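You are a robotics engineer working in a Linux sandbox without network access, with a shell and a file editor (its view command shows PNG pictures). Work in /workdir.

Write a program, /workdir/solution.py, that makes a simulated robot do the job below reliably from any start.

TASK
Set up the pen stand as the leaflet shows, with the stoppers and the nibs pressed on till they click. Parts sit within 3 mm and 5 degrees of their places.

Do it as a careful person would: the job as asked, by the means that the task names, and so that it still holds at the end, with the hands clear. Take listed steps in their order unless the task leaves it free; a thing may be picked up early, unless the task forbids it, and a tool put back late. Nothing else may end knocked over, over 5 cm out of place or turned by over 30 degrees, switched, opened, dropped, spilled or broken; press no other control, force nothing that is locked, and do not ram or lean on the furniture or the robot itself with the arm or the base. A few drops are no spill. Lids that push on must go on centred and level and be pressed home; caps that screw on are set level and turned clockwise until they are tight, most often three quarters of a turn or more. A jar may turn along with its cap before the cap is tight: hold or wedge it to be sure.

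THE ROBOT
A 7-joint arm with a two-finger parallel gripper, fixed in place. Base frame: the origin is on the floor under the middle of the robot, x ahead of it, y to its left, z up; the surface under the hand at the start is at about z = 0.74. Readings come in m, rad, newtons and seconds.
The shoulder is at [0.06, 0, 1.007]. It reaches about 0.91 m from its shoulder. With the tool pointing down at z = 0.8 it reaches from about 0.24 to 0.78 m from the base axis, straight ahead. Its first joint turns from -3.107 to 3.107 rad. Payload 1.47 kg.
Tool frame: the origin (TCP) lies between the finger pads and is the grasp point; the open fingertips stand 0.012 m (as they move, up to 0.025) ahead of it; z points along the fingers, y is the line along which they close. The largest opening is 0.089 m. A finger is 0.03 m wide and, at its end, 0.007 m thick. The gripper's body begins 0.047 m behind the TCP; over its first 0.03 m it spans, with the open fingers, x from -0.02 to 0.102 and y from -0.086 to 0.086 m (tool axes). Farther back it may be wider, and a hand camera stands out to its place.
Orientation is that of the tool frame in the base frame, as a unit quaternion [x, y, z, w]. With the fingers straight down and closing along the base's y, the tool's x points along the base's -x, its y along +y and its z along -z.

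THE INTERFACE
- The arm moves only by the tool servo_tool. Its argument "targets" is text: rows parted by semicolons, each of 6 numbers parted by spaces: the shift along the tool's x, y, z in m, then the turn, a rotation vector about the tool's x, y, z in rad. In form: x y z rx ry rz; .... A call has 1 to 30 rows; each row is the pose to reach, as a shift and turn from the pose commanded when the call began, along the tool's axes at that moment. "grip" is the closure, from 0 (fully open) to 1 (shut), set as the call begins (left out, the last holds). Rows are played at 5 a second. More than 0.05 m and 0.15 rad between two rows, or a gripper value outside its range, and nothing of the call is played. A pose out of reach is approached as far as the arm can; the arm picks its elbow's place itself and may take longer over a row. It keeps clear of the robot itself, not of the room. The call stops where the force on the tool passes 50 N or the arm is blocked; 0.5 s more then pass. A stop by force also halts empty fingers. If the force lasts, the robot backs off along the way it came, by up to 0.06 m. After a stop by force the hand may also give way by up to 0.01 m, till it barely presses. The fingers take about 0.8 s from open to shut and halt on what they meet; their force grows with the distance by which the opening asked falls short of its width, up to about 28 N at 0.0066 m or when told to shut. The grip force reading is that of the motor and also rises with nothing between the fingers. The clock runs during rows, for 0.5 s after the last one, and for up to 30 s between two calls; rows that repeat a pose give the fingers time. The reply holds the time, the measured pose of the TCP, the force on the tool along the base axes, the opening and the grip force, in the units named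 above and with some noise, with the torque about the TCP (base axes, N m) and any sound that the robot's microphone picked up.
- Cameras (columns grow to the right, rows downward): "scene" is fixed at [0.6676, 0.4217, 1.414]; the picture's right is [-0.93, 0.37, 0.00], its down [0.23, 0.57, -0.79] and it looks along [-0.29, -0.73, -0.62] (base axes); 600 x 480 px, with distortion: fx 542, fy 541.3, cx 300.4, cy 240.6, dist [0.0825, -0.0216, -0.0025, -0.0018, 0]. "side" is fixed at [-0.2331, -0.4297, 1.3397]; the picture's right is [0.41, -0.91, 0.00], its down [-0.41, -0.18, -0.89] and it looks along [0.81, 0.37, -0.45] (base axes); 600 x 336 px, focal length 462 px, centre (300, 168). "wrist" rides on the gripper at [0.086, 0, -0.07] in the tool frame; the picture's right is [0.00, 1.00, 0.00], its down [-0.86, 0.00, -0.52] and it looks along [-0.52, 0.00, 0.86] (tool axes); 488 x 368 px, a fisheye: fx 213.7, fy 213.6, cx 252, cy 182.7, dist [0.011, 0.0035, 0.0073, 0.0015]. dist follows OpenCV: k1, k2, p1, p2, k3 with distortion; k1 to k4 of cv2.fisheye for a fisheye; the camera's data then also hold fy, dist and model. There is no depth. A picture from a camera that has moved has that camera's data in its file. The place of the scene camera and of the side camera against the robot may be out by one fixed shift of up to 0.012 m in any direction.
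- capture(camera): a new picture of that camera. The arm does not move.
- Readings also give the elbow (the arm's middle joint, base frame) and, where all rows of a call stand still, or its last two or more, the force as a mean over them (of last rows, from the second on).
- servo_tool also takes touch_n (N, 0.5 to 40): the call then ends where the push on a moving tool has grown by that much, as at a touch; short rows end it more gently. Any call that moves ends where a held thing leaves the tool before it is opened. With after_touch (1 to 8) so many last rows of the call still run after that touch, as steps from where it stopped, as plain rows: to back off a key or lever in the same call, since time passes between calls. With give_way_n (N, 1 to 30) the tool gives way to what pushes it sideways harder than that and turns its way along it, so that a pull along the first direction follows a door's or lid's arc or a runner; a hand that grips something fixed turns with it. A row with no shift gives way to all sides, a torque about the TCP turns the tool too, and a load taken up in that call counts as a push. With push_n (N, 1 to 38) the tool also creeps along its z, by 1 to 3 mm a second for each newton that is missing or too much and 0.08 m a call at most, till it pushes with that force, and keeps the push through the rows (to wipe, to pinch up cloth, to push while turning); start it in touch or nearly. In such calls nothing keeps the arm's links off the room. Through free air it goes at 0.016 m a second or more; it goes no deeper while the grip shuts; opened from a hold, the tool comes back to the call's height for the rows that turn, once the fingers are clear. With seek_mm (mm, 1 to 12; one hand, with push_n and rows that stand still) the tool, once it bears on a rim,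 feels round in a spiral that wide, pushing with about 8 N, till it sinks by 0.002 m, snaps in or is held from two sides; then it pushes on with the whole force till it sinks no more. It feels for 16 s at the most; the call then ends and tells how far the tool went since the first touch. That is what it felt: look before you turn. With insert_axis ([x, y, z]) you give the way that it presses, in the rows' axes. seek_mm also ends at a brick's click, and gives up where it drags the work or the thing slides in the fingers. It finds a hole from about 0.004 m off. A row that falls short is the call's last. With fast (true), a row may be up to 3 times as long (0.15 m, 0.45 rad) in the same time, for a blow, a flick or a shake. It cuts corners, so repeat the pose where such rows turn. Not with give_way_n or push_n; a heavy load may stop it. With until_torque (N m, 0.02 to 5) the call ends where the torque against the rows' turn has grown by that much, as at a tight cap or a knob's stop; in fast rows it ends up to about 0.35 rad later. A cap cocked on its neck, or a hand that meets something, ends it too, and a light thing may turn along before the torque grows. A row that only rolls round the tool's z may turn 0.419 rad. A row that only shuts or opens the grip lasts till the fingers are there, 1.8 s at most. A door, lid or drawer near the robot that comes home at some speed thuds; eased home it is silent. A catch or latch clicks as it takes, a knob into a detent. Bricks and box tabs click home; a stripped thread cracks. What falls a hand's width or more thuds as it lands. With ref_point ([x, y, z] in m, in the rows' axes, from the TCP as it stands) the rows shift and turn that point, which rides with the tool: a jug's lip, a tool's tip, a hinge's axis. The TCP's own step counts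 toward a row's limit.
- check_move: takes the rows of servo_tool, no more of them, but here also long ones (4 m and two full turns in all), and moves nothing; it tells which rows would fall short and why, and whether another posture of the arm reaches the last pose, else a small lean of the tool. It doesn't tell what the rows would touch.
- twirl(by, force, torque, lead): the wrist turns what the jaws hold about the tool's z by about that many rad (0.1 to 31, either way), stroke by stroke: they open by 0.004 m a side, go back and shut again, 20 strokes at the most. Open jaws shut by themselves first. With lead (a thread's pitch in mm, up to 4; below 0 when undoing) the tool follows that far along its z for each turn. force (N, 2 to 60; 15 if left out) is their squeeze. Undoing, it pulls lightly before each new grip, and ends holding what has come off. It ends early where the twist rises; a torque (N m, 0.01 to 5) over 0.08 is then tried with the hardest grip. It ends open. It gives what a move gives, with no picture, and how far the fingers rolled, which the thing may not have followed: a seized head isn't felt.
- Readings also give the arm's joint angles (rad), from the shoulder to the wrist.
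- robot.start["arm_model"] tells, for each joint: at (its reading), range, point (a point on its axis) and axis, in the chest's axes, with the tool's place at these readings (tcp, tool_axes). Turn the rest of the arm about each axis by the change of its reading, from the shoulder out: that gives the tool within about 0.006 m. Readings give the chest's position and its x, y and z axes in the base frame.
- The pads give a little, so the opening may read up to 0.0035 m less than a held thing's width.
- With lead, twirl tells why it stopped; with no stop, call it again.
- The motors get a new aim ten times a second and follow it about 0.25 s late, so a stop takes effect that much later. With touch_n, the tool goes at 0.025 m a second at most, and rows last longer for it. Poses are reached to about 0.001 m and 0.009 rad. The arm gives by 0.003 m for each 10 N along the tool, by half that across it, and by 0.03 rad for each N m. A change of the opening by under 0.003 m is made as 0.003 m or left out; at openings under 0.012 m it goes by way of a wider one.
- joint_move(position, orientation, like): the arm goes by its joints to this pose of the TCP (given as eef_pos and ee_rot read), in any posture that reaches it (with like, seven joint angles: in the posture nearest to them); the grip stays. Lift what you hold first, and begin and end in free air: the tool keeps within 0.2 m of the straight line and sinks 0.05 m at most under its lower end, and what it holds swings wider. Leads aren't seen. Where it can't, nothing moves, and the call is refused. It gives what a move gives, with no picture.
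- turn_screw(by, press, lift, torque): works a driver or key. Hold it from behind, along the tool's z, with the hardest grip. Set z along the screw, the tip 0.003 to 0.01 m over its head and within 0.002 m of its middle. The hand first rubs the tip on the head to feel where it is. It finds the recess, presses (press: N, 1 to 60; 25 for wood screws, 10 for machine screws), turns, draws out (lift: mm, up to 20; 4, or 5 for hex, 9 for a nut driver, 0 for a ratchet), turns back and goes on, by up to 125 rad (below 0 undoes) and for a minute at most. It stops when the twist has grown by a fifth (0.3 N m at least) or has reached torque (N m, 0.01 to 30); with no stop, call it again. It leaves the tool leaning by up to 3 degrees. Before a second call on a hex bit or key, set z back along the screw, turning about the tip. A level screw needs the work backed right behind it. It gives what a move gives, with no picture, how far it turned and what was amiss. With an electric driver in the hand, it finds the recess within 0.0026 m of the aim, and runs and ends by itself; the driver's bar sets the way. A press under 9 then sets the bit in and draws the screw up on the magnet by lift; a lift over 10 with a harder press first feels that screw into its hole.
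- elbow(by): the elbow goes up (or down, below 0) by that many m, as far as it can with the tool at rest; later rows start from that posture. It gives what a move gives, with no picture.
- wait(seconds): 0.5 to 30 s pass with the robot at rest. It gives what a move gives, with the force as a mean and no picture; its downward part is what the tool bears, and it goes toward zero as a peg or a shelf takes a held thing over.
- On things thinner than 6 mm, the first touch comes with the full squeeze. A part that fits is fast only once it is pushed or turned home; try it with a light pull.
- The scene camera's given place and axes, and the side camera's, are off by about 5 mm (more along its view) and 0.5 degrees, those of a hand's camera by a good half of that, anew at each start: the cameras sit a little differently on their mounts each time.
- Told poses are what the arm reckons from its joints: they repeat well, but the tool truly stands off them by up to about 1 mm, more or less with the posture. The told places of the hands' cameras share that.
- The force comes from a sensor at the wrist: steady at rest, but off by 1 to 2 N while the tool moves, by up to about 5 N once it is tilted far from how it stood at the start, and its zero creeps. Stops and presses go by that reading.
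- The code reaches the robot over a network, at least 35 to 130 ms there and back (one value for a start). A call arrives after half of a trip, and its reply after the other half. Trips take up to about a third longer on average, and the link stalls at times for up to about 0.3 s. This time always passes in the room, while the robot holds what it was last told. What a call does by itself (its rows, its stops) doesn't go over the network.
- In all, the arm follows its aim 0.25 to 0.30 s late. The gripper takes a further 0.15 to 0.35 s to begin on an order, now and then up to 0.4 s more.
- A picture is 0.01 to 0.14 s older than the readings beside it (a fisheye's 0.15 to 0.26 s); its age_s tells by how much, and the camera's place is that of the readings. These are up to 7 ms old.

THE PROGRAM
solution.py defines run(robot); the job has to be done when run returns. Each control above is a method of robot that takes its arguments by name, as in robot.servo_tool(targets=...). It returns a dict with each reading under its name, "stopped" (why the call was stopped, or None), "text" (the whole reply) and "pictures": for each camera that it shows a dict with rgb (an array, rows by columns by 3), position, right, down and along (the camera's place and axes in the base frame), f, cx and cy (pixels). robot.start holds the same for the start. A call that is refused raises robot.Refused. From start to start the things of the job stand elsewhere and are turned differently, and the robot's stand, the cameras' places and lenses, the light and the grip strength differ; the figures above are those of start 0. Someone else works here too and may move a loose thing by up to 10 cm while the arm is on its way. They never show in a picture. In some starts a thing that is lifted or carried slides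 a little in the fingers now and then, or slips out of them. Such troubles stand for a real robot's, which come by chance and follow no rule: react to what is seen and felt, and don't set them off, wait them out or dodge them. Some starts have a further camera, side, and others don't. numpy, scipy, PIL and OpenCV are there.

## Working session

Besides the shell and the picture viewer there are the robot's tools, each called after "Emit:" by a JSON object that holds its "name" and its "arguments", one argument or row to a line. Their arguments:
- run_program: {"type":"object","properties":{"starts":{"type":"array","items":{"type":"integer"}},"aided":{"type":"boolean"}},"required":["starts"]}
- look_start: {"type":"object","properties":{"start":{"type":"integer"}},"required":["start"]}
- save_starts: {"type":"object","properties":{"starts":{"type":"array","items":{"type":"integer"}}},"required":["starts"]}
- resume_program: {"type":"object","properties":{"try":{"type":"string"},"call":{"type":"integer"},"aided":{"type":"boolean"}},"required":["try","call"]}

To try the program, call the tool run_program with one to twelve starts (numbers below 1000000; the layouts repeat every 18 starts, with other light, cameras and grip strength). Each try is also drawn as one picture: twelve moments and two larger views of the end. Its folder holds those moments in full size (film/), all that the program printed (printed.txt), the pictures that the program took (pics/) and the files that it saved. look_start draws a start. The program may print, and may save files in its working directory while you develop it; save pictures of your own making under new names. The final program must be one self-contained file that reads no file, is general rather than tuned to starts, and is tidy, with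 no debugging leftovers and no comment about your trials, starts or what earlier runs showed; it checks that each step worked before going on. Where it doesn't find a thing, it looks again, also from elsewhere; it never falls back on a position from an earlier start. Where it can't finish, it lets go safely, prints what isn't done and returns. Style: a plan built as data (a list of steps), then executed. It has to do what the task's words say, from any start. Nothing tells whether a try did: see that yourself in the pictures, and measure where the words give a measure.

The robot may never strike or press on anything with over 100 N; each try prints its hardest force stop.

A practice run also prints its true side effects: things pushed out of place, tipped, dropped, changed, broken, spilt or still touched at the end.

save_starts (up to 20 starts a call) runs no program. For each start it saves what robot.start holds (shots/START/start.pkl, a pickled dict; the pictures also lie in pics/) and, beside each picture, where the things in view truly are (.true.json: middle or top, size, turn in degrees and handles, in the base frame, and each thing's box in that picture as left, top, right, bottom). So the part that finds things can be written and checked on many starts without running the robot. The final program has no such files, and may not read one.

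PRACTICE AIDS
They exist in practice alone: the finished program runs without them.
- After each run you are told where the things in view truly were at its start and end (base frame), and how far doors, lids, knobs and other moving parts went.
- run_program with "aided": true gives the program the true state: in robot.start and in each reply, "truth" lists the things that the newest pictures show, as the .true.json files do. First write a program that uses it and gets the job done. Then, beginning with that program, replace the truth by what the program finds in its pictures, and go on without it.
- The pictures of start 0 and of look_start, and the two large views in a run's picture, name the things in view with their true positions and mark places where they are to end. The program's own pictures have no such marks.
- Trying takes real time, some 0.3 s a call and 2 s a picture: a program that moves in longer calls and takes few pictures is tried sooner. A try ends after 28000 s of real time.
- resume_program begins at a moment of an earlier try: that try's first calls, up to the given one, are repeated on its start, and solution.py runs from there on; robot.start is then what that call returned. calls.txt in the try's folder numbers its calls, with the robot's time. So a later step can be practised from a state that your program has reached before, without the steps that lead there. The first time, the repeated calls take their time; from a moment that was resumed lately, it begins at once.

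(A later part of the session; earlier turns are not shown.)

```bash
cd /workdir; cat src/10_shapes.py src/20_view.py
```

```text
"""Set up the pen stand: inkwells, stoppers, pen holders and nibs, in the leaflet's order.

Everything is found by fitting solid models of the parts to the wrist camera's
pictures. Grasps and paths are chosen against the same models. The plan is the
list PLAN at the end of this file; run() works through it and checks each step.
"""
from collections import namedtuple
from functools import cached_property, lru_cache

import cv2
import numpy as np
from scipy.spatial.transform import Rotation

MM = 0.001
DEG = np.pi / 180
X, Y, Z = np.eye(3)
TABLE_Z = 0.74
GREEN, LEATHER, WOOD, SLATE, BRASS, WHITE, RED, BLACK, HAND, PAPER = range(10)


# ------------------------------------------------------------------ geometry

def unit(v):
    v = np.asarray(v, float)
    return v / (np.linalg.norm(v, axis=-1, keepdims=True) + 1e-12)


def norm(v):
    return np.linalg.norm(v, axis=-1)


def dot(a, b):
    return np.sum(a * b, -1)


def square_to(v, axis):
    return v - axis * dot(v, axis)[..., None]


def turn(vector):
    return Rotation.from_rotvec(vector).as_matrix()


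def turn_of(matrix):
    return Rotation.from_matrix(matrix).as_rotvec()


def angle(a, b):
    return np.arccos(np.clip(dot(unit(a), unit(b)), -1, 1))


def between(a, b):
    """The least turn from direction a to direction b."""
    return unit(np.cross(a, b)) * angle(a, b)


def heading(v):
    return np.arctan2(v[1], v[0])


def wrap(a):
    return (a + np.pi) % (2 * np.pi) - np.pi


def grid(*axes):
    return np.stack(np.meshgrid(*axes, indexing='ij'), -1).reshape(-1, len(axes))


def ring_of(count):
    a = (np.arange(count) + 0.5) * 2 * np.pi / count
    return np.stack([np.cos(a), np.sin(a), 0 * a], 1)


class Pose:
    """A place p and axes R; calling it maps points out of its frame."""

    def __init__(self, p=(0, 0, 0), R=np.eye(3)):
        self.p, self.R = np.array(p, float), np.array(R, float)

    def __call__(self, points):
        return np.asarray(points) @ self.R.T + self.p

    def __matmul__(self, other):
        return Pose(self(other.p), self.R @ other.R)

    def local(self, points):
        return (points - self.p) @ self.R

    def inverse(self):
        return Pose(-self.p @ self.R, self.R.T)

    def shifted(self, by):
        return Pose(self.p + by, self.R)

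    @property
    def axis(self):
        return self.R[:, 2]

    @property
    def tilt(self):
        return angle(self.axis, Z)


def slab(origin, rays, low, high):
    """Where rays enter and leave a box."""
    step = 1 / np.where(np.abs(rays) < 1e-9, 1e-9, rays)
    a, b = (low - origin) * step, (high - origin) * step
    return np.maximum(np.minimum(a, b).max(1), 0), np.maximum(a, b).min(1)


class Box:
    """A box between two corners (mm), with the round holes of its top face."""

    def __init__(self, low, high, stuff, holes=(), frame=Pose(), sharp='top sides'):
        self.low, self.high = np.array(low) * MM, np.array(high) * MM
        self.stuff, self.frame = stuff, frame
        size = self.high - self.low
        lines = []
        for k, (i, j) in enumerate(((1, 2), (0, 2), (0, 1))):
            count = int(np.clip(size[k] / (3 * MM), 3, 40))
            for a in (self.low, self.high):
                for b in (self.low, self.high):
                    if ('sides' if k == 2 else 'top' if b is self.high else 'foot') in sharp:
                        points = np.zeros((count, 3))
                        points[:, k] = self.low[k] + size[k] * np.linspace(0.06, 0.94, count)
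                        points[:, i], points[:, j] = a[i], b[j]
                        lines.append((points, np.tile(np.eye(3)[k], (count, 1))))
        for x, y, radius in holes:
            ring = ring_of(int(16 + 2 * radius))
            lines.append(((ring * radius + (x, y, high[2])) * MM, np.cross(Z, ring)))
        self.lines = lines

    def distance(self, points):
        d = np.maximum(self.low - points, points - self.high)
        return norm(np.maximum(d, 0)) + np.minimum(d.max(-1), 0)

    def hit(self, origin, rays, shrink=0.0):
        enter, leave = slab(origin, rays, self.low + shrink, self.high - shrink)
        return np.where(enter < leave, enter, np.inf), np.full(len(rays), self.stuff)

    def outline(self, eye):
        return self.lines

    def skin(self, spacing):
        points = grid(*(np.linspace(a, b, int(np.ceil((b - a) / spacing)) + 1) for a, b in zip(self.low, self.high)))
        return self.frame(points[self.distance(points) > -1e-6])


class Lathe:
    """A turned solid. Its profile lists (radius mm, height mm, stuff from there on, sharp)."""
    CELL, MARGIN = 0.2 * MM, 16 * MM

    def __init__(self, profile, frame=Pose()):
        self.frame = frame
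        self.rz = np.array([row[:2] for row in profile]) * MM
        (_, bottom), (radius, top) = self.rz.min(0), self.rz.max(0)
        self.low, self.high = np.array([-radius, -radius, bottom]), np.array([radius, radius, top])
        r, z = np.meshgrid(np.arange(0, radius + self.MARGIN, self.CELL),
                           np.arange(bottom - self.MARGIN, top + self.MARGIN, self.CELL), indexing='ij')
        grid = np.stack([r, z], -1)
        gaps, inside = [], np.zeros(r.shape, bool)
        for a, b in zip(self.rz[:-1], self.rz[1:]):
            along = np.clip((grid - a) @ (b - a) / ((b - a) @ (b - a)), 0, 1)
            gaps.append(norm(grid - a - along[..., None] * (b - a)))
            if a[1] != b[1]:
                inside ^= ((a[1] > z) != (b[1] > z)) & (r < a[0] + (z - a[1]) * (b[0] - a[0]) / (b[1] - a[1]))
        self.field = np.min(gaps, 0) * np.where(inside, -1, 1)
        self.stuffs = np.array([row[2] for row in profile])[np.argmin(gaps, 0)]
        self.lines = []
        for r, z, _, sharp in profile:
            if sharp:
                ring = ring_of(int(16 + 2 * r))
                self.lines.append(((ring * r + Z * z) * MM, np.cross(Z, ring)))

    def cells(self, points):
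        i = np.hypot(points[..., 0], points[..., 1]) / self.CELL
        j = (points[..., 2] - self.low[2] + self.MARGIN) / self.CELL
        ci, cj = np.minimum(i, self.field.shape[0] - 1), np.clip(j, 0, self.field.shape[1] - 1)
        return ((ci + 0.5).astype(int), (cj + 0.5).astype(int)), np.hypot(i - ci, j - cj) * self.CELL

    def distance(self, points):
        cell, beyond = self.cells(points)
        d = self.field[cell]
        return np.where(beyond > 0, np.hypot(d, beyond), d)

    def hit(self, origin, rays, shrink=0.0):
        depth, stuff = np.full(len(rays), np.inf), np.zeros(len(rays), int)
        enter, leave = slab(origin, rays, self.low, self.high)
        k = np.flatnonzero(enter < leave)
        if len(k):
            t = enter[k, None] + (leave - enter)[k, None] * np.linspace(0, 1, 40)
            points = origin + t[..., None] * rays[k, None]
            solid = self.distance(points) < -shrink
            rows, first = np.arange(len(k)), solid.argmax(1)
            depth[k] = np.where(solid.any(1), t[rows, first], np.inf)
            stuff[k] = self.stuffs[self.cells(points[rows, first])[0]]
        return depth, stuff

    def outline(self, eye):
        lines = list(self.lines)
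        reach, bearing = np.hypot(eye[0], eye[1]) + 1e-9, heading(eye)
        for a, b in zip(self.rz[:-1], self.rz[1:]):
            dr, dz = b - a
            if dz < 1.9 * MM:
                continue
            cosine = (a[0] + dr * (eye[2] - a[1]) / dz) / reach
            if abs(cosine) < 0.97:
                count = max(2, int(dz / (1.6 * MM)))
                rz = a + (b - a) * ((np.arange(count) + 0.5) / count)[:, None]
                for side in (-1, 1):
                    phi = bearing + side * np.arccos(cosine)
                    out = np.array([np.cos(phi), np.sin(phi), 0])
                    lines.append((rz[:, :1] * out + rz[:, 1:] * Z, np.tile(unit(dr * out + dz * Z), (count, 1))))
        return lines

    def skin(self, spacing):
        rz = np.vstack([np.linspace(a, b, int(norm(b - a) / spacing) + 1, endpoint=False)
                        for a, b in zip(self.rz[:-1], self.rz[1:])])
        return np.vstack([ring_of(1 + int(2 * np.pi * r / spacing)) * r + z * Z for r, z in rz])


class NibTube(Lathe):
    """A tube whose upper part is cut away to a point on its -y side."""
    RADIUS, SHOULDER, LENGTH = 3.8 * MM, 20 * MM, 38 * MM

    def __init__(self):
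        r, top = self.RADIUS / MM, self.LENGTH / MM
        super().__init__([(0, 0, BRASS, 0), (r, 0, BRASS, 1), (r, top, BRASS, 0), (0, top, BRASS, 0)])
        z = np.linspace(self.SHOULDER + 0.2 * MM, self.LENGTH - 0.3 * MM, 18)
        for side in (-1, 1):
            points = np.stack([side * np.sqrt(self.RADIUS ** 2 - self.cut(z) ** 2), self.cut(z), z], 1)
            self.lines.append((points, unit(np.gradient(points, axis=0))))

    def cut(self, z):
        return self.RADIUS * (2 * ((self.LENGTH - np.clip(z, 0, self.LENGTH)) / (self.LENGTH - self.SHOULDER)) ** 2 - 1)

    def distance(self, points):
        return np.maximum(super().distance(points), 0.8 * (points[..., 1] - self.cut(points[..., 2])))

    def outline(self, eye):
        return [(p[self.distance(p) < 0.3 * MM], t[self.distance(p) < 0.3 * MM]) for p, t in super().outline(eye)]


class Thing:
    """Some solids at a pose."""

    def __init__(self, kind, pose, solids=None):
        self.kind, self.pose = kind, pose
        self.solids = solids or MODELS[kind]

    @property
    def middle(self):
        return self.pose(self.solids[0].frame((self.solids[0].low + self.solids[0].high) / 2))

    @property
    def standing(self):
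        return abs(self.pose.axis[2]) > np.cos(10 * DEG)

    @property
    def radius(self):
        """That of a ball about the middle which holds the thing."""
        return norm(self.solids[0].high - self.solids[0].low) / 2 + 0.02 * (len(self.solids) > 1)

    def distance(self, points):
        return np.min([s.distance((self.pose @ s.frame).local(points)) for s in self.solids], 0)

    def outline(self, eye):
        """Points on the edges that show from the eye, with the edges' directions."""
        points, tangents = [], []
        for solid in self.solids:
            frame = self.pose @ solid.frame
            for p, t in solid.outline(frame.local(eye)):
                points.append(frame(p))
                tangents.append(t @ frame.R.T)
        return np.vstack(points), np.vstack(tangents)


def cast(things, eye, rays, shrink=0.0):
    """The depth and the stuff that each ray meets first; the table lies under everything."""
    depth = (TABLE_Z - shrink - eye[2]) / np.minimum(rays[:, 2], -1e-3)
    stuff = np.full(len(rays), GREEN)
    for thing in things:
        for solid in thing.solids:
            frame = thing.pose @ solid.frame
            d, s = solid.hit(frame.local(eye), rays @ frame.R, shrink)
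            nearer = d < depth
            depth, stuff = np.where(nearer, d, depth), np.where(nearer, s, stuff)
    return depth, stuff


# -------------------------------------------------------------------- models

WELLS = [(-30, -16), (30, -16)]
SOCKETS = [(-64, 30), (64, 30)]
RACK = {'nib': [(0, -75, 30), (0, -25, 30)], 'black holder': [(0, 25, 6)], 'red holder': [(0, 75, 6)]}
SLATE_TOP, SOCKET_TOP, BLOCK_TOP = 24, 58, 30
SOCKET = [(0, 24, BRASS, 0), (10.9, 24, BRASS, 1), (10.9, 25.8, BRASS, 0), (8.1, 28, BRASS, 0), (8.1, 53, BRASS, 0),
          (9.7, 57, BRASS, 0), (9.7, 58, BRASS, 1), (7.7, 58, BRASS, 1), (5.2, 50, BRASS, 0), (5.2, 26, BRASS, 0),
          (0, 26, BRASS, 0)]
LEAFLET_LEAN = 30 * DEG


def holder(stuff):
    return [Lathe([(0, 0, stuff, 0), (4.4, 0, stuff, 1), (4.4, 30, stuff, 0), (5.6, 80, stuff, 0), (5.3, 104.2, BRASS, 0),
                   (6, 104.3, BRASS, 1), (6, 120.6, BRASS, 1), (2.7, 120.6, BRASS, 0), (2.7, 128.4, BRASS, 1),
                   (2, 129, BRASS, 0), (0, 129, BRASS, 0)])]


MODELS = {
    'board': [Box((-193.9, -128.9, 0), (193.9, 128.9, 9.9), WOOD, sharp='top'),
              Box((-186.9, -121.9, 0), (186.9, 121.9, 10), LEATHER, sharp='top')],
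    'base': [Box((-85, -55, 0), (85, 55, 6), SLATE, sharp=''),
             Box((-82, -52, 0), (82, 52, SLATE_TOP), SLATE, [(x, y, 17.4) for x, y in WELLS], sharp='top')]
            + [Lathe(SOCKET, Pose((x * MM, y * MM, 0))) for x, y in SOCKETS],
    'block': [Box((-22.1, -98, 0), (22.1, 98, BLOCK_TOP), WOOD)],
    'leaflet': [Box((-212, 0, 0), (212, 3, 306), PAPER, frame=Pose(R=turn(-LEAFLET_LEAN * X)), sharp='top sides foot')],
    'inkwell': [Lathe([(0, 0, WHITE, 0), (15.7, 0, WHITE, 0), (16.9, 1.2, WHITE, 1), (16.9, 15, WHITE, 0),
                       (21, 17.4, WHITE, 1), (21, 21.7, WHITE, 1), (21, 25.5, WHITE, 1), (20.9, 28, WHITE, 0),
                       (20, 32.2, WHITE, 1), (18, 33, WHITE, 0), (10.3, 33, WHITE, 0), (9.6, 32.8, SLATE, 1),
                       (9.6, 5, SLATE, 0), (0, 5, SLATE, 0)])],
    'stopper': [Lathe([(0, 0, WOOD, 0), (9, 0, WOOD, 1), (9.8, 1.2, WOOD, 0), (9.8, 7, BRASS, 0), (14.6, 7, BRASS, 1),
                       (14.6, 10.2, BRASS, 1), (4.8, 12, BRASS, 0), (4.8, 15, BRASS, 0), (7.4, 17.2, BRASS, 1),
                       (7.4, 26.4, BRASS, 1), (4, 27.8, BRASS, 0), (0, 28, BRASS, 0)])],
    'black holder': holder(BLACK),
    'red holder': holder(RED),
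    'nib': [NibTube()],
}

FULL_GAP = 0.0889
PAD = 16


def tip_of(gap):
    """How far the fingertips stand ahead of the TCP; they swing on an arc."""
    return np.sqrt(0.055 ** 2 - (0.0355 - (FULL_GAP - gap) / 2) ** 2) - 0.030


def fingers(gap, grow=0):
    """The boxes of both fingers and their links, in the tool frame."""
    y, z = gap / 2 / MM, tip_of(gap) / MM
    boxes = []
    for low, high in (((-PAD, y, z - 45), (PAD, y + 7, z)), ((-9, y + 7, z - 45), (9, y + 13.5, z - 9)),
                      ((-PAD, y, z - 62), (PAD, y + 20, z - 40)), ((-9, y, z - 95), (9, y + 42, z - 55))):
        for side in (0, np.pi):
            boxes.append(Box(np.array(low) - grow, np.array(high) + grow, HAND, frame=Pose(R=turn(side * Z)), sharp=''))
    return boxes


PALM = [Box((-23, -52, -110), (23, 52, -47), HAND, sharp=''), Box((-36, -50, -190), (36, 50, -110), HAND, sharp='')]
FITTINGS = [Box((-56, -19, -120), (-23, 19, -82), HAND, sharp=''),
            Box((-14, -13, -26), (14, 13, 0), HAND, frame=Pose((0.086, 0, -0.074), turn(-31 * DEG * Y)), sharp=''),
            Box((-60, -7, -22), (-14, 7, -10), HAND, frame=Pose((0.086, 0, -0.074), turn(-31 * DEG * Y)), sharp='')]


# -------------------------------------------------------------------- pictures

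# The shades of each stuff: log red/green, log blue/green and log brightness, then their spreads.
SHADES = {
    GREEN: [(-0.26, -0.25, 4.4, 0.10, 0.08, 0.35), (-0.16, -0.16, 5.0, 0.05, 0.05, 0.22)],
    LEATHER: [(0.71, -0.57, 3.7, 0.07, 0.16, 0.30), (0.57, -0.31, 4.3, 0.05, 0.06, 0.18), (0.48, -0.21, 4.6, 0.05, 0.05, 0.18)],
    WOOD: [(0.42, -1.12, 3.8, 0.04, 0.20, 0.27), (0.34, -0.69, 4.5, 0.04, 0.10, 0.18), (0.27, -0.40, 4.9, 0.04, 0.08, 0.20)],
    SLATE: [(0.03, -0.08, 3.4, 0.18, 0.15, 0.50), (-0.03, 0.00, 4.6, 0.04, 0.05, 0.28)],
    BRASS: [(0.34, -1.65, 3.6, 0.08, 0.28, 0.33), (0.25, -1.05, 4.3, 0.05, 0.18, 0.27), (0.20, -0.70, 4.8, 0.05, 0.12, 0.26),
            (0.13, -0.40, 5.2, 0.05, 0.12, 0.18)],
    WHITE: [(0.15, -0.22, 4.3, 0.12, 0.11, 0.35), (0.04, -0.07, 5.2, 0.05, 0.06, 0.25), (0.01, -0.03, 5.5, 0.04, 0.05, 0.20)],
    RED: [(1.30, -1.22, 3.4, 0.12, 0.20, 0.25), (1.05, -0.85, 4.0, 0.14, 0.25, 0.30)],
    BLACK: [(0.50, -0.75, 2.8, 0.16, 0.28, 0.22), (0.15, -0.20, 3.3, 0.15, 0.20, 0.30)],
    HAND: [(0.11, -0.45, 3.1, 0.15, 0.28, 0.53)],
    PAPER: [(0.10, -0.16, 4.8, 0.05, 0.07, 0.30), (0.05, -0.08, 5.3, 0.04, 0.05, 0.22)],
}


def tones(rgb):
    logs = np.log(cv2.GaussianBlur(rgb, (0, 0), 0.7) + 6)
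    return np.stack([logs[..., 0] - logs[..., 1], logs[..., 2] - logs[..., 1], logs.mean(-1)], -1)


def likelihoods(tone):
    """The log likelihood of each stuff for each of these tones."""
    return np.stack([np.max([-4.5 * np.log1p((((tone - shade[:3]) / shade[3:]) ** 2).sum(-1) / 6) - np.log(shade[3:]).sum()
                             for shade in np.float32(SHADES[stuff])], 0) for stuff in sorted(SHADES)], -1)


class Camera:
    """What is learnt about the wrist camera: how it sits on its mount, and its colour cast."""

    def __init__(self):
        self.mount, self.tint = Pose(), np.zeros(3, np.float32)

    def balance(self, views):
        """Take the colour cast from the table top and the board's leather."""
        tone = np.vstack([tones(view.rgb)[::5, ::5].reshape(-1, 3) for view in views])
        for width in (2.5, 2, 1.5):
            offs = [tone - SHADES[stuff][-1][:3] for stuff in (GREEN, LEATHER)]
            offs = [off[norm((off - self.tint) / (0.05, 0.05, 0.3)) < width] for off in offs]
            if min(map(len, offs)) > 50:
                self.tint = np.mean([np.median(off, 0) for off in offs], 0).astype(np.float32)


class View:
    """One picture of the wrist camera."""

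    def __init__(self, picture, told, camera, tool, gap):
        self.rgb = picture['rgb'].astype(np.float32)
        self.focal = np.array([picture['f'], picture.get('fy', picture['f'])])
        self.centre = np.array([picture['cx'], picture['cy']])
        self.dist = np.array(picture['dist'], float)
        self.told, self.camera = told, camera
        self.hand = Thing('hand', tool, fingers(gap, grow=2) + PALM)
        self.size = np.array(self.rgb.shape[1::-1])

    @property
    def pose(self):
        return self.told @ self.camera.mount

    @cached_property
    def matches(self):
        """How well each pixel suits each stuff, from 0 to 1."""
        logs = likelihoods(tones(self.rgb) - self.camera.tint)
        return np.clip(1 + (logs - np.maximum(logs.max(-1, keepdims=True), 1)) / 6, 0, 1)

    @cached_property
    def clear(self):
        """The pixels that show the room, not the hand or the lens's rim."""
        pixels = np.stack(np.meshgrid(*(np.arange(1.5, n, 4) for n in self.size)), -1)
        free = cast([self.hand], self.pose.p, self.rays(pixels).reshape(-1, 3))[1].reshape(pixels.shape[:2]) != HAND
        free = cv2.erode((free & self.inside(pixels, 0)).astype(np.uint8), np.ones((3, 3)), borderValue=0)
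        return cv2.resize(free, tuple(self.size), interpolation=cv2.INTER_NEAREST) > 0

    def cells(self, points):
        """The rows and columns at which the points show."""
        q = np.clip(self.project(points) + 0.5, 0, self.size - 1).astype(int)
        return q[..., 1], q[..., 0]

    def bend(self, theta):
        return theta * np.polyval([*self.dist[::-1], 1], theta ** 2)

    def project(self, points):
        q = self.pose.local(points)
        r = np.hypot(q[..., 0], q[..., 1]) + 1e-12
        return q[..., :2] * (self.bend(np.arctan2(r, q[..., 2])) / r)[..., None] * self.focal + self.centre

    def rays(self, pixels):
        q = (pixels - self.centre) / self.focal
        r = norm(q) + 1e-12
        table = np.linspace(0, 1.6, 400)
        theta = np.interp(r, self.bend(table), table)
        return np.concatenate([q * (np.sin(theta) / r)[..., None], np.cos(theta)[..., None]], -1) @ self.pose.R.T

    def inside(self, pixels, margin=5):
        return (((pixels > margin) & (pixels < self.size - margin)).all(-1)
                & (norm(pixels - self.centre) < 0.485 * self.size[0] - margin))

    def sample(self, image, pixels):
        q = pixels.astype(np.float32)
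        return cv2.remap(image, q[..., 0], q[..., 1], cv2.INTER_CUBIC, borderMode=cv2.BORDER_REPLICATE)

    def visible_edges(self, thing, others):
        """The thing's edge points that nothing hides, with their directions."""
        eye = self.pose.p
        points, tangents = thing.outline(eye)
        keep = self.inside(self.project(points)) & (norm(np.cross(unit(points - eye), tangents)) > 0.2)
        points, tangents = points[keep], tangents[keep]
        depth, _ = cast([thing, self.hand, *others], eye, unit(points - eye), shrink=0.25 * MM)
        keep = depth > norm(points - eye) - 0.8 * MM
        return points[keep], tangents[keep]

    def find_edges(self, points, tangents, reach):
        """For each point: the picture's normal, the offset of the real edge along it and its strength."""
        pixels = self.project(points)
        along = unit(self.project(points + tangents * 0.2 * MM) - pixels)
        normal = np.stack([-along[:, 1], along[:, 0]], 1)
        steps = np.arange(-reach - 1, reach + 1.01, 0.5)
        line = pixels[:, None] + steps[:, None] * normal[:, None]
        colours = sum(self.sample(self.rgb, line + s * along[:, None]) for s in (-1, 0, 1)) / 3
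        slope = norm(colours[:, 2:] - colours[:, :-2]) / np.sqrt(colours[:, 1:-1].mean(-1).clip(0) + 15)
        peak = (slope[:, 1:-1] >= slope[:, 2:]) & (slope[:, 1:-1] > slope[:, :-2])
        merit = peak * np.sqrt(slope[:, 1:-1]) * np.exp(-(steps[2:-2] / reach) ** 2)
        rows, k = np.arange(len(points)), merit.argmax(1) + 1
        a, b, c = slope[rows, k - 1], slope[rows, k], slope[rows, k + 1]
        offset = steps[k + 1] + 0.25 * np.clip((c - a) / (2 * b - a - c + 1e-9), -1, 1)
        return normal, offset, np.where(merit.max(1) > 0, b, 0)


def fit(views, things, sigmas, others=(), reaches=(4, 3, 2, 1.5, 1.5), mount_sigma=None):
    """Move the things (and, with mount_sigma, the camera) till their edges meet those of the pictures.

    sigmas holds for each thing how far it may be off: six figures (shift, turn)
    and the axes that they refer to. Returns each thing's share of edges found.
    """
    n = 6 * len(things) + 6
    prior, moved = np.zeros((n, n)), np.zeros(n)
    for k, (sigma, axes) in enumerate([*sigmas, (mount_sigma or [1e-7] * 6, np.eye(3))]):
        frame = np.kron(np.eye(2), axes)
        prior[6 * k:6 * k + 6, 6 * k:6 * k + 6] = frame @ np.diag(np.array(sigma, float) ** -2) @ frame.T
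    for reach in reaches:
        rows, offsets, weights, owners = [np.zeros((0, n))], [np.zeros(0)], [np.zeros(0)], [np.zeros(0)]
        for view in views:
            camera = view.pose
            for k, thing in enumerate(things):
                points, tangents = view.visible_edges(thing, [t for t in (*things, *others) if t is not thing])
                if len(points) < 4:
                    continue
                normal, offset, strength = view.find_edges(points, tangents, reach)
                pixels = view.project(points)
                g = np.stack([np.sum((view.project(points + 1e-5 * e) - pixels) * normal, 1) for e in np.eye(3)], 1) / 1e-5
                row = np.zeros((len(points), n))
                row[:, 6 * k:6 * k + 6] = np.hstack([g, np.cross(points - thing.pose.p, g)])
                row[:, -6:] = -np.hstack([g @ camera.R, np.cross(points - camera.p, g) @ camera.R])
                rows.append(row)
                offsets.append(offset)
                weights.append(np.clip(strength / 1.5, 0, 1) ** 2)
                owners.append(np.full(len(points), k))
        rows, offsets, weights, owners = np.vstack(rows), *map(np.concatenate, (offsets, weights, owners))
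        step = np.zeros(n)
        for scale in (1.0, 0.6, 0.4, 0.3, 0.3):
            w = weights / (1 + ((offsets - rows @ step) / (scale * reach)) ** 2) ** 2
            step = np.linalg.solve(rows.T @ (rows * w[:, None]) + prior, rows.T @ (w * offsets) - prior @ moved)
        moved += step
        for k, thing in enumerate(things):
            thing.pose = Pose(thing.pose.p + step[6 * k:6 * k + 3], turn(step[6 * k + 3:6 * k + 6]) @ thing.pose.R)
        if mount_sigma:
            views[0].camera.mount = views[0].camera.mount @ Pose(step[-6:-3], turn(step[-3:]))
    found = (np.abs(offsets - rows @ step) < 0.7) & (weights > 0.15)
    return [found[owners == k].sum() / max(np.sum(owners == k), 12) for k in range(len(things))]
```

```bash
cd /workdir; cat src/25_find.py src/27_scene.py src/30_arm.py
```

```text
# -------------------------------------------------------------- finding things

STOCK = {'inkwell': 2, 'stopper': 2, 'black holder': 1, 'red holder': 1, 'nib': 2}
REST_TILTS = {'inkwell': (0, 76, 90, 180), 'stopper': (0, 51, 113, 180), 'black holder': (89,), 'red holder': (89,),
              'nib': (90,)}
TELLTALE = {'inkwell': WHITE, 'stopper': BRASS, 'black holder': BLACK, 'red holder': RED, 'nib': BRASS}
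WORKSPACE = np.array([(0.22, -0.42), (1.0, 0.66)])
SURE = 0.48
HALF_TURN = Pose(R=turn(np.pi * Z))
LONG_REACHES, SHORT_REACHES = (5, 3, 2, 1.5), (3, 2, 1.5, 1.5)
FLAT = ([0.01, 0.01, 1e-5, 1e-4, 1e-4, 0.1], np.eye(3))
NEARLY_FLAT = ([0.01, 0.01, 3e-4, 2e-3, 2e-3, 0.1], np.eye(3))
NUDGES = [Pose(side * way * far, turn(yaw * DEG * Z)) for far, yaw in ((10 * MM, 0), (15 * MM, 3), (15 * MM, -3))
          for way in (X, Y) for side in (-1, 1)]


def floor_at(points, things):
    """The height of the flat top under each point."""
    height = np.full(points.shape[:-1], TABLE_Z)
    for thing in things:
        if thing.kind in ('board', 'base', 'block'):
            box, local = thing.solids[thing.kind == 'base'], thing.pose.local(points)
            over = (np.abs(local[..., :2]) < box.high[:2]).all(-1)
            height = np.where(over, np.maximum(height, thing.pose.p[2] + box.high[2]), height)
    return height


def resting(kind, middle, tilt, bearing, floor):
    """A part at rest with its middle over a point, its top leaning by tilt towards the bearing."""
    part = Thing(kind, Pose(R=turn(bearing * Z) @ turn(tilt * Y)))
    radii, heights = part.solids[0].rz.T
    lowest = np.min(heights * np.cos(tilt) - radii * abs(np.sin(tilt)))
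    part.pose = Pose([*(middle[:2] - part.middle[:2]), floor - lowest], part.pose.R)
    return part


def leeway(part, shift=3 * MM):
    """How far a part at rest may be from where it is thought to be, as fit() takes it."""
    if part.standing:
        return [shift, shift, 2e-4, 2e-3, 2e-3, 0.05 if part.kind == 'nib' else 1e-4], np.eye(3)
    across = unit(np.cross(Z, part.pose.axis))
    return [shift, shift, 1 * MM, 1e-3, 0.03, 0.1], np.stack([np.cross(across, Z), across, Z], 1)


def nudges_of(part):
    """Small moves, in its own frame, from which to fit a part anew."""
    if part.standing:
        return [Pose(way * 2.5 * MM) for way in ring_of(4)]
    middle, across = part.pose.local(part.middle), unit(np.cross(Z, part.pose.axis)) @ part.pose.R
    return [Pose(middle + along * MM * Z, turn(tip * DEG * across)) @ Pose(-middle)
            for along in (0, -2.5, 2.5, -5, 5) for tip in (0, -14, 14)][1:]


def search_face(views, kind, places, height):
    """The best of the places (x, y, yaw) for a thing that shows a large face of one stuff."""
    box = MODELS[kind][kind in ('board', 'base')]
    span = box.high - box.low
    shares = grid(np.linspace(0, 1, 6), np.linspace(0, 1, 6))
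    rim = shares[(np.abs(shares - 0.5) == 0.5).any(1)]
    across = [0, 2] if kind == 'leaflet' else [0, 1]
    probes = np.tile(box.high, (len(shares) + len(rim), 1))
    probes[:, across] = box.low[across] + np.vstack([8 * MM + shares * (span[across] - 16 * MM),
                                                     -10 * MM + rim * (span[across] + 20 * MM)])
    probes = box.frame(probes) + height * Z
    weights = np.r_[np.full(len(shares), 1 / len(shares)), np.full(len(rim), -1 / len(rim))]
    grounds = [stuff for stuff in (GREEN, LEATHER) if stuff != box.stuff]
    maps = [(view.matches[..., box.stuff] - view.matches[..., grounds].max(-1)) * view.clear for view in views]

    def merit(places):
        c, s = np.cos(places[:, 2:]), np.sin(places[:, 2:])
        points = np.stack([places[:, :1] + c * probes[:, 0] - s * probes[:, 1],
                           places[:, 1:2] + s * probes[:, 0] + c * probes[:, 1], 0 * c + probes[:, 2]], -1)
        return sum(image[view.cells(points)] for view, image in zip(views, maps)) @ weights / len(views)

    merits = merit(places)
    places = np.array([places[np.argmax(merits - 9 * (places[:, 2] != yaw))] for yaw in np.unique(places[:, 2])])
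    for step, keep in ((10 * MM, 12), (5 * MM, 4), (2.5 * MM, 2)):
        best = places[np.argsort(-merit(places))[:keep]]
        places = (best[:, None] + grid(*[np.arange(-2, 3)] * 3) * (step, step, 6 * step)).reshape(-1, 3)
    merits = merit(places)
    x, y, yaw = places[merits.argmax()]
    return Thing(kind, Pose((x, y, height), turn(yaw * Z))) if merits.max() > 0.25 else None


def refit(thing, views, others, sigma, nudges, reaches=LONG_REACHES, enough=0.8, margin=0.03):
    """Fit the thing from its pose and from nudged ones, and keep the best. Returns the share of edges found."""
    start, best, first = thing.pose, (-1, thing.pose), -1
    for nudge in (Pose(), *nudges):
        thing.pose = start @ nudge
        share = fit(views, [thing], [sigma], [t for t in others if t is not thing], reaches)[0]
        if share > max(best[0], first + margin):
            best = share, thing.pose
        first = share if first < 0 else first
        if share > enough:
            break
    share, thing.pose = best
    return share


class Patch:
    """The pixels round a ball in one view, with how much better each stuff suits them than what lies behind."""

    def __init__(self, view, middle, radius, others, across=36):
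        self.view, self.eye = view, view.pose.p
        reach = view.focal[0] * 1.15 * radius / max(norm(middle - self.eye), 1.5 * radius)
        self.step = max(1, int(2 * reach / across))
        offsets = np.arange(-int(reach / self.step) - 1, int(reach / self.step) + 2) * self.step
        self.width = len(offsets)
        pixels = np.round(view.project(middle)).astype(int) + grid(offsets, offsets)
        self.corner, self.rays = pixels[0], view.rays(pixels)
        self.depth, behind = cast([*others, view.hand], self.eye, self.rays)
        columns, rows = np.clip(pixels, 0, view.size - 1).T
        self.open = view.inside(pixels, 2)
        self.matches = view.matches[rows, columns]
        before = np.where(behind == PAPER, 0.85, self.matches[np.arange(len(pixels)), behind])
        self.gains = (self.matches - before[:, None]) * self.open[:, None]

    def cover(self, thing):
        """The pixels that the thing would fill, and with what."""
        depth, stuff = cast([thing], self.eye, self.rays)
        k = np.flatnonzero((stuff != GREEN) & (depth < self.depth + 1 * MM) & self.open)
        return k, stuff[k]

    def slid(self, thing, shifts):
        """The gain in pixels for the thing moved by each of the shifts."""
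        k, stuff = self.cover(thing)
        moves = np.round((self.view.project(thing.middle + shifts) - self.view.project(thing.middle)) / self.step).astype(int)
        i, j = (np.clip(a + b[:, None], 0, self.width - 1) for a, b in zip(np.divmod(k, self.width), moves.T))
        return self.gains[i * self.width + j, stuff].sum(1) * self.step ** 2


def colour_check(thing, views, others):
    """How well the thing's colours suit the pictures, how much better than its absence would, and its pixel count."""
    total = np.zeros(3)
    for view in views:
        if view.inside(view.project(thing.middle), -20):
            patch = Patch(view, thing.middle, thing.radius, [t for t in others if t is not thing], 60)
            k, stuff = patch.cover(thing)
            total += np.array([patch.matches[k, stuff].sum(), patch.gains[k, stuff].sum(), len(k)]) * patch.step ** 2
    return total[0] / max(total[2], 1), total[1] / max(total[2], 1), total[2]


def table_top(views):
    """The outline of the table's top, as far as it shows."""
    points = grid(*(np.arange(a - 0.1, b + 0.1, 0.01) for a, b in WORKSPACE.T), [TABLE_Z])
    votes = np.array([(view.matches[..., GREEN][view.cells(points)] > 0.9, view.clear[view.cells(points)]) for view in views])
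    green = (votes[:, 0] & votes[:, 1]).sum(0) > 0.6 * votes[:, 1].sum(0)
    green = cv2.morphologyEx(green.reshape(len(np.unique(points[:, 0])), -1).astype(np.uint8), cv2.MORPH_OPEN, np.ones((3, 3)))
    return cv2.convexHull(points[green.ravel() > 0, :2].astype(np.float32))


def within(outline, points):
    """How far the points lie inside an outline."""
    return np.array([cv2.pointPolygonTest(outline, (float(x), float(y)), True) for x, y in points[:, :2]])


def spots(views, kind, things, table, count):
    """Places where the pictures show a part's colour and the known things don't account for it."""
    radius = MODELS[kind][0].high[0]
    cell = min(radius / 2, 4 * MM)
    board = next(t for t in things if t.kind == 'board')
    axes = [np.arange(max(a, c - 0.36), min(b, c + 0.36), cell) for (a, b), c in zip(WORKSPACE.T, board.pose.p)]
    points = grid(*axes, [TABLE_Z])
    points[:, 2] = floor_at(points, things) + 0.85 * radius
    gain, seen = np.zeros(len(points)), np.zeros(len(points))
    for view in views:
        cells = view.cells(points)
        matches, clear = view.matches[cells], view.clear[cells]
        k = np.flatnonzero(clear & (matches[:, TELLTALE[kind]] > 0.5))
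        depth, behind = cast(things, view.pose.p, unit(points[k] - view.pose.p))
        gain[k] += (matches[k, TELLTALE[kind]] - np.where(behind == PAPER, 0.9, matches[k, behind])) * (depth > norm(points[k] - view.pose.p))
        seen += clear
    level = cv2.GaussianBlur((gain / (seen + 0.5)).reshape(len(axes[0]), -1), (0, 0), max(radius / 2, 4 * MM) / cell).ravel()
    found = []
    for _ in range(60):
        best = points[level.argmax()]
        if level.max() < 0.05 or len(found) == count:
            break
        level[norm(points[:, :2] - best[:2]) < 25 * MM] = 0
        hidden = any((np.abs(t.pose.local(best)[:2] - (0, 0.2)) < (0.25, 0.2)).all() for t in things if t.kind == 'leaflet')
        if within(table, best[None])[0] > 0 and not hidden:
            found.append(best)
    return found


def make_out(kind, spot, views, others):
    """How sure it is that a part of this kind is at a spot, and the part in the pose that suits the pictures best."""
    sample = Thing(kind, Pose())
    views = sorted((view for view in views if view.clear[view.cells(spot)]), key=lambda view: norm(view.pose.p - spot))[:4]
    play = max(10 * MM, 0.7 * sample.radius * ('holder' in kind))
    patches = [Patch(view, spot, sample.radius + play, others, 110 if 'holder' in kind else 48) for view in views]
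    steps = np.linspace(-play, play, 31 if 'holder' in kind else 11)
    shifts, rivals = grid(steps, steps, [0]), []
    for floor in np.unique(floor_at(spot + ring_of(8) * 15 * MM, others)):
        borne = (floor_at((spot + shifts)[:, None] + ring_of(4) * 3 * MM, others) == floor).any(1)
        for tilt in REST_TILTS[kind]:
            guesses = []
            for bearing in np.arange(0, 360, 360 if tilt % 180 == 0 else 5 if 'holder' in kind else 15):
                part = resting(kind, spot, tilt * DEG, bearing * DEG, floor)
                gains = borne * sum(patch.slid(part, shifts) for patch in patches)
                guesses.append((gains.max(), Thing(kind, part.pose.shifted(shifts[gains.argmax()]))))
            guesses.sort(key=lambda guess: -guess[0])
            rivals += guesses[:1] + [g for g in guesses if angle(g[1].pose.axis, guesses[0][1].pose.axis) > 0.8][:1]
    rivals.sort(key=lambda rival: -rival[0])
    results = []
    for gain, part in rivals[:8]:
        if gain > 0.6 * max(rivals[0][0], 0):
            edges = fit(views, [part], [leeway(part)], others, SHORT_REACHES)[0]
            _, contrast, pixels = colour_check(part, views, others)
            results.append((contrast * pixels * edges, part))
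    if not results:
        return 0, None
    part = max(results, key=lambda result: result[0])[1]
    sure = confirm(part, views, others)
    suits, contrast, _ = colour_check(part, views, others)
    return sure * np.sqrt(suits) * np.clip(contrast / (0.2 if kind == 'nib' else 0.35), 0, 1), part


def confirm(part, views, others, sigma=None, nudges=None):
    """Fit a part where it is expected; returns how sure it is that the part is there, from 0 to 1."""
    edges = refit(part, views, others, sigma or leeway(part), nudges or nudges_of(part), SHORT_REACHES)
    return edges * np.sqrt(colour_check(part, views, others)[0])


class Trouble(Exception):
    """Something did not go as planned."""


def find_board(views):
    places = grid(*(np.arange(a, b, 0.025) for a, b in WORKSPACE.T), np.arange(0, 180, 15) * DEG)
    return search_face(views, 'board', places, TABLE_Z)


def find_fixtures(views):
    """The board, the base, the block and the leaflet. Fitting them also shows how the camera sits on its mount."""
    board = find_board(views)
    if not board:
        raise Trouble('the board is not in sight')
    level = TABLE_Z + 10 * MM
    offsets = np.arange(-0.3, 0.3, 0.02)
    places = grid(board.pose.p[0] + offsets, board.pose.p[1] + offsets, np.arange(0, 180, 15) * DEG)
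    base, block = (search_face(views, kind, places, level) for kind in ('base', 'block'))
    if not (base and block):
        raise Trouble('the base or the block is not in sight')
    base = max((base, Thing('base', base.pose @ HALF_TURN)), key=lambda t: colour_check(t, views, [board, block])[0])
    fit(views, [board, base], [FLAT, FLAT], [block], (8, 5, 3, 2), mount_sigma=[4 * MM] * 3 + [0.008] * 3)
    refit(block, views, [board, base], FLAT, NUDGES)
    shares = fit(views, [board, base, block], [FLAT, NEARLY_FLAT, FLAT], (), (2, 1.5, 1.5),
                 mount_sigma=[2 * MM] * 3 + [0.004] * 3)
    if shares[1] < 0.5:
        raise Trouble('the base is not seen clearly')
    yaw, back, aside = grid(np.arange(0, 360, 10) * DEG, np.arange(0.16, 0.45, 0.03), np.arange(-0.2, 0.21, 0.04)).T
    places = np.stack([board.pose.p[0] - np.sin(yaw) * back + np.cos(yaw) * aside,
                       board.pose.p[1] + np.cos(yaw) * back + np.sin(yaw) * aside, yaw], 1)
    leaflet = search_face(views, 'leaflet', places, TABLE_Z)
    if leaflet:
        refit(leaflet, views, [board, base, block], FLAT, NUDGES, enough=0.95)
    return [thing for thing in (board, base, block, leaflet) if thing]


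def seat_leeway(part):
    """A pen holder has play in its socket, and a nib rides on it."""
    shift, lean = {'nib': (2, 0.02), 'black holder': (0.5, 0.02), 'red holder': (0.5, 0.02)}.get(part.kind, (1, 2e-3))
    return [shift * MM, shift * MM, 2e-4, lean, lean, 0.05 if part.kind == 'nib' else 1e-4], np.eye(3)


class Scene:
    """What is where: all things but the one in the hand, and which of them sit in the plan's places."""

    def __init__(self, plan, views, in_hand=None, refuted=()):
        self.views, self.things, self.refuted = views, find_fixtures(views), refuted
        self.table = table_top(views)
        self.placed = {'base': self.get('base')}
        for step in plan:
            if step.on in self.placed:
                part = Thing(step.kind, self.seat(step))
                riders = [Thing(s.kind, part.pose @ Pose(np.array(s.at) * MM)) for s in plan if s.on == step.name]
                facings = [Pose(R=R) for R in SPINS[9::9] if step.kind == 'nib']
                if confirm(part, views, self.things + riders, seat_leeway(part), facings) > SURE and self.is_home(part, step):
                    self.place(part, step)
        wanted = {kind: count - sum(t.kind == kind for t in self.things) - (kind == in_hand) for kind, count in STOCK.items()}
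        racked = self.racked(wanted)
        self.things += [part for _, part in racked]
        self.complete = all([self.find_loose(kind, wanted[kind], [r for r in racked if r[1].kind == kind]) for kind in STOCK])

    def get(self, kind):
        return next(thing for thing in self.things if thing.kind == kind)

    def without(self, *things):
        return [thing for thing in self.things if thing not in things]

    def loose(self, kind):
        return [thing for thing in self.things if thing.kind == kind and thing not in self.placed.values()]

    def seat(self, step):
        return Pose(self.placed[step.on].pose(np.array(step.at) * MM), self.placed['base'].pose.R)

    def is_home(self, part, step):
        seat = self.seat(step)
        return norm(part.pose.p - seat.p) < 3 * MM and angle(part.pose.axis, seat.axis) < 5 * DEG

    def place(self, part, step):
        self.things.append(part)
        self.placed[step.name] = part

    def racked(self, wanted):
        """The parts on the block, each with how sure that is; they also tell which way round the block stands."""
        block, choices = self.get('block'), []
        for pose in (block.pose, block.pose @ HALF_TURN):
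            parts = [Thing(kind, pose @ Pose(np.array(place) * MM)) for kind in RACK if wanted[kind] for place in RACK[kind]]
            found = [(confirm(part, self.views, self.things + parts), part) for part in parts]
            choices.append([(sure, part) for sure, part in found if sure > SURE])
        return max(choices, key=lambda found: sum(sure for sure, _ in found))

    def find_loose(self, kind, count, found):
        """Keep the likeliest `count` parts of a kind, looking beyond those found if need be; says if all are there."""
        if len(found) < count:
            for spot in spots(self.views, kind, self.things, self.table, count + 2):
                sure, part = make_out(kind, spot, self.views, self.things)
                sure *= 0.7 ** sum(norm(place - spot) < 20 * MM for place in self.refuted)
                if sure > 0.35 and all(norm(part.middle - other.middle) > 1.5 * part.solids[0].high[0] for _, other in found):
                    found.append((sure, part))
                    self.things.append(part)
                if sum(sure > 0.55 for sure, _ in found) >= count:
                    break
        found.sort(key=lambda entry: -entry[0])
        self.things = self.without(*(part for _, part in found[count:]))
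        return len(found) >= count


# ------------------------------------------------------------------- the arm

SHOULDER = np.array([0.06, 0, 1.007])
UPPER_ARM, FOREARM, FOREARM_DROOP = 0.2977, 0.3512, 12.75 * DEG
WRIST_BACK, WRIST_ASIDE = 0.2468, 0.076
ROLL_LIMIT = 2.85
CAMERA = Pose((0.086, 0, -0.0695), np.stack([Y, turn(-31.1 * DEG * Y) @ -X, turn(-31.1 * DEG * Y) @ Z], 1))


def posture(p, z):
    """The arm with its elbow up, for TCP places p and tool directions z (any number).

    Returns the elbow, the wrist centre, the direction from that towards the
    tool's axis, and whether the arm can stand like this.
    """
    flange = p - WRIST_BACK * z
    wrist = flange - WRIST_ASIDE * unit((flange - SHOULDER) * (1, 1, 0))
    for _ in range(5):
        line = wrist - SHOULDER
        span, out = norm(line), unit(line * (1, 1, 0))
        lift = np.arcsin(line[..., 2] / span) + np.arccos(
            np.clip((span ** 2 + UPPER_ARM ** 2 - FOREARM ** 2) / (2 * span * UPPER_ARM), -1, 1))
        elbow = SHOULDER + UPPER_ARM * (np.cos(lift)[..., None] * out + np.sin(lift)[..., None] * Z)
        slope = np.arcsin(unit(wrist - elbow)[..., 2]) - FOREARM_DROOP
        forearm = np.cos(slope)[..., None] * out + np.sin(slope)[..., None] * Z
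        outward = unit(square_to(out, z))
        aside = unit(square_to(forearm, z) + outward * np.maximum(0.6 - dot(forearm, outward), 0)[..., None])
        wrist = flange - WRIST_ASIDE * aside
    line = wrist - SHOULDER
    able = (norm(line) < UPPER_ARM + FOREARM - 0.009) & (norm(line[..., :2]) > 0.17) & (angle(forearm, z) < 2.35)
    return elbow, wrist, aside, able


def roll_of(p, R):
    """The last joint's angle for tool poses, and whether the arm reaches them."""
    _, _, aside, able = posture(p, R[..., 2])
    roll = np.arctan2(-dot(aside, R[..., 1]), dot(aside, R[..., 0]))
    return roll, able & (np.abs(roll) < ROLL_LIMIT)


def tool_axes(p, z, roll):
    aside = posture(p, z)[2]
    x = np.cos(roll)[..., None] * aside + np.sin(roll)[..., None] * np.cross(z, aside)
    return np.stack([x, np.cross(z, x), z], -1)


def sweep(a, b, step=0.036, swing=0.11):
    """Tool poses from a to b on a straight line; the last joint never passes its stop."""
    rolls = [roll_of(e.p, e.R)[0] for e in (a, b)]
    count = int(max(norm(b.p - a.p) / step, (abs(rolls[1] - rolls[0]) + angle(a.axis, b.axis)) / swing)) + 1
    while True:
        t = np.linspace(0, 1, count + 1)
        p, z = a.p + t[:, None] * (b.p - a.p), unit(a.axis + t[:, None] * (b.axis - a.axis))
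        R = tool_axes(p, z, rolls[0] + t * (rolls[1] - rolls[0]))
        if norm(turn_of(R[:-1].transpose(0, 2, 1) @ R[1:])).max() < 1.15 * swing or count > 150:
            return [Pose(*e) for e in zip(p[1:], R[1:])]
        count += 1 + count // 4


def slide(a, b, step):
    """Tool poses from a to a nearby b."""
    by = turn_of(b.R @ a.R.T)
    count = int(max(norm(b.p - a.p) / step, norm(by) / 0.1)) + 1
    return [Pose(a.p + t * (b.p - a.p), turn(t * by) @ a.R) for t in np.linspace(0, 1, count + 1)[1:]]


class Arm:
    """The robot's controls, in terms of poses."""

    def __init__(self, robot):
        self.robot, self.camera = robot, Camera()
        self.sightings, self.sounds = [], []
        self.read(robot.start)

    def read(self, reply):
        self.tool = Pose(reply['eef_pos'], Rotation.from_quat(reply['ee_rot']).as_matrix())
        self.force, self.gap = np.array(reply['ft_force']), reply['finger_gap']
        self.elbow, self.stopped = np.array(reply['elbow']), reply['stopped']
        self.sounds += [line for line in reply['text'].splitlines() if line.startswith('heard')]

    @property
    def touched(self):
        return 'changed by as much' in (self.stopped or '')

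    @property
    def heard_click(self):
        return any(word in sound for sound in self.sounds for word in ('snap', 'click'))

    def follow(self, poses, rest=1, **options):
        """Play the poses; says whether all of them were played."""
        poses = poses + poses[-1:] * rest
        for k in range(0, len(poses), 30):
            start = self.tool if k == 0 else poses[k - 1]
            rows = [np.r_[start.local(pose.p), turn_of(start.R.T @ pose.R)] for pose in poses[k:k + 30]]
            self.read(self.robot.servo_tool(targets='; '.join(' '.join(f'{v:.5f}' for v in row) for row in rows), **options))
            if self.stopped:
                return False
        return True

    def raise_elbow(self):
        """The elbow drifts aside and down as the hand rolls; the paths are planned with it up."""
        if norm(self.elbow - posture(self.tool.p, self.tool.axis)[0]) > 0.04:
            self.read(self.robot.elbow(by=0.2))

    def open_to(self, gap):
        self.follow([self.tool], rest=0, grip=float(np.clip(1 - gap / FULL_GAP, 0, 1)))

    def look(self):
        """A picture from the wrist, in the frame in which the TCP is told."""
        picture = self.robot.capture(camera='wrist')['pictures']['wrist']
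        axes = Rotation.from_matrix(np.stack([picture[k] for k in ('right', 'down', 'along')], 1)).as_matrix()
        self.sightings.append((self.tool.R, picture['position'] - self.tool(CAMERA.p)))
        rows = np.vstack([np.hstack([R, np.eye(3)]) for R, _ in self.sightings])
        apart = np.linalg.solve(rows.T @ rows + np.diag([0.5, 0.5, 0.5, 0.05, 0.05, 0.05]),
                                rows.T @ np.concatenate([d for _, d in self.sightings]))
        return View(picture, Pose(picture['position'] - apart[3:], axes), self.camera, self.tool, self.gap)
```

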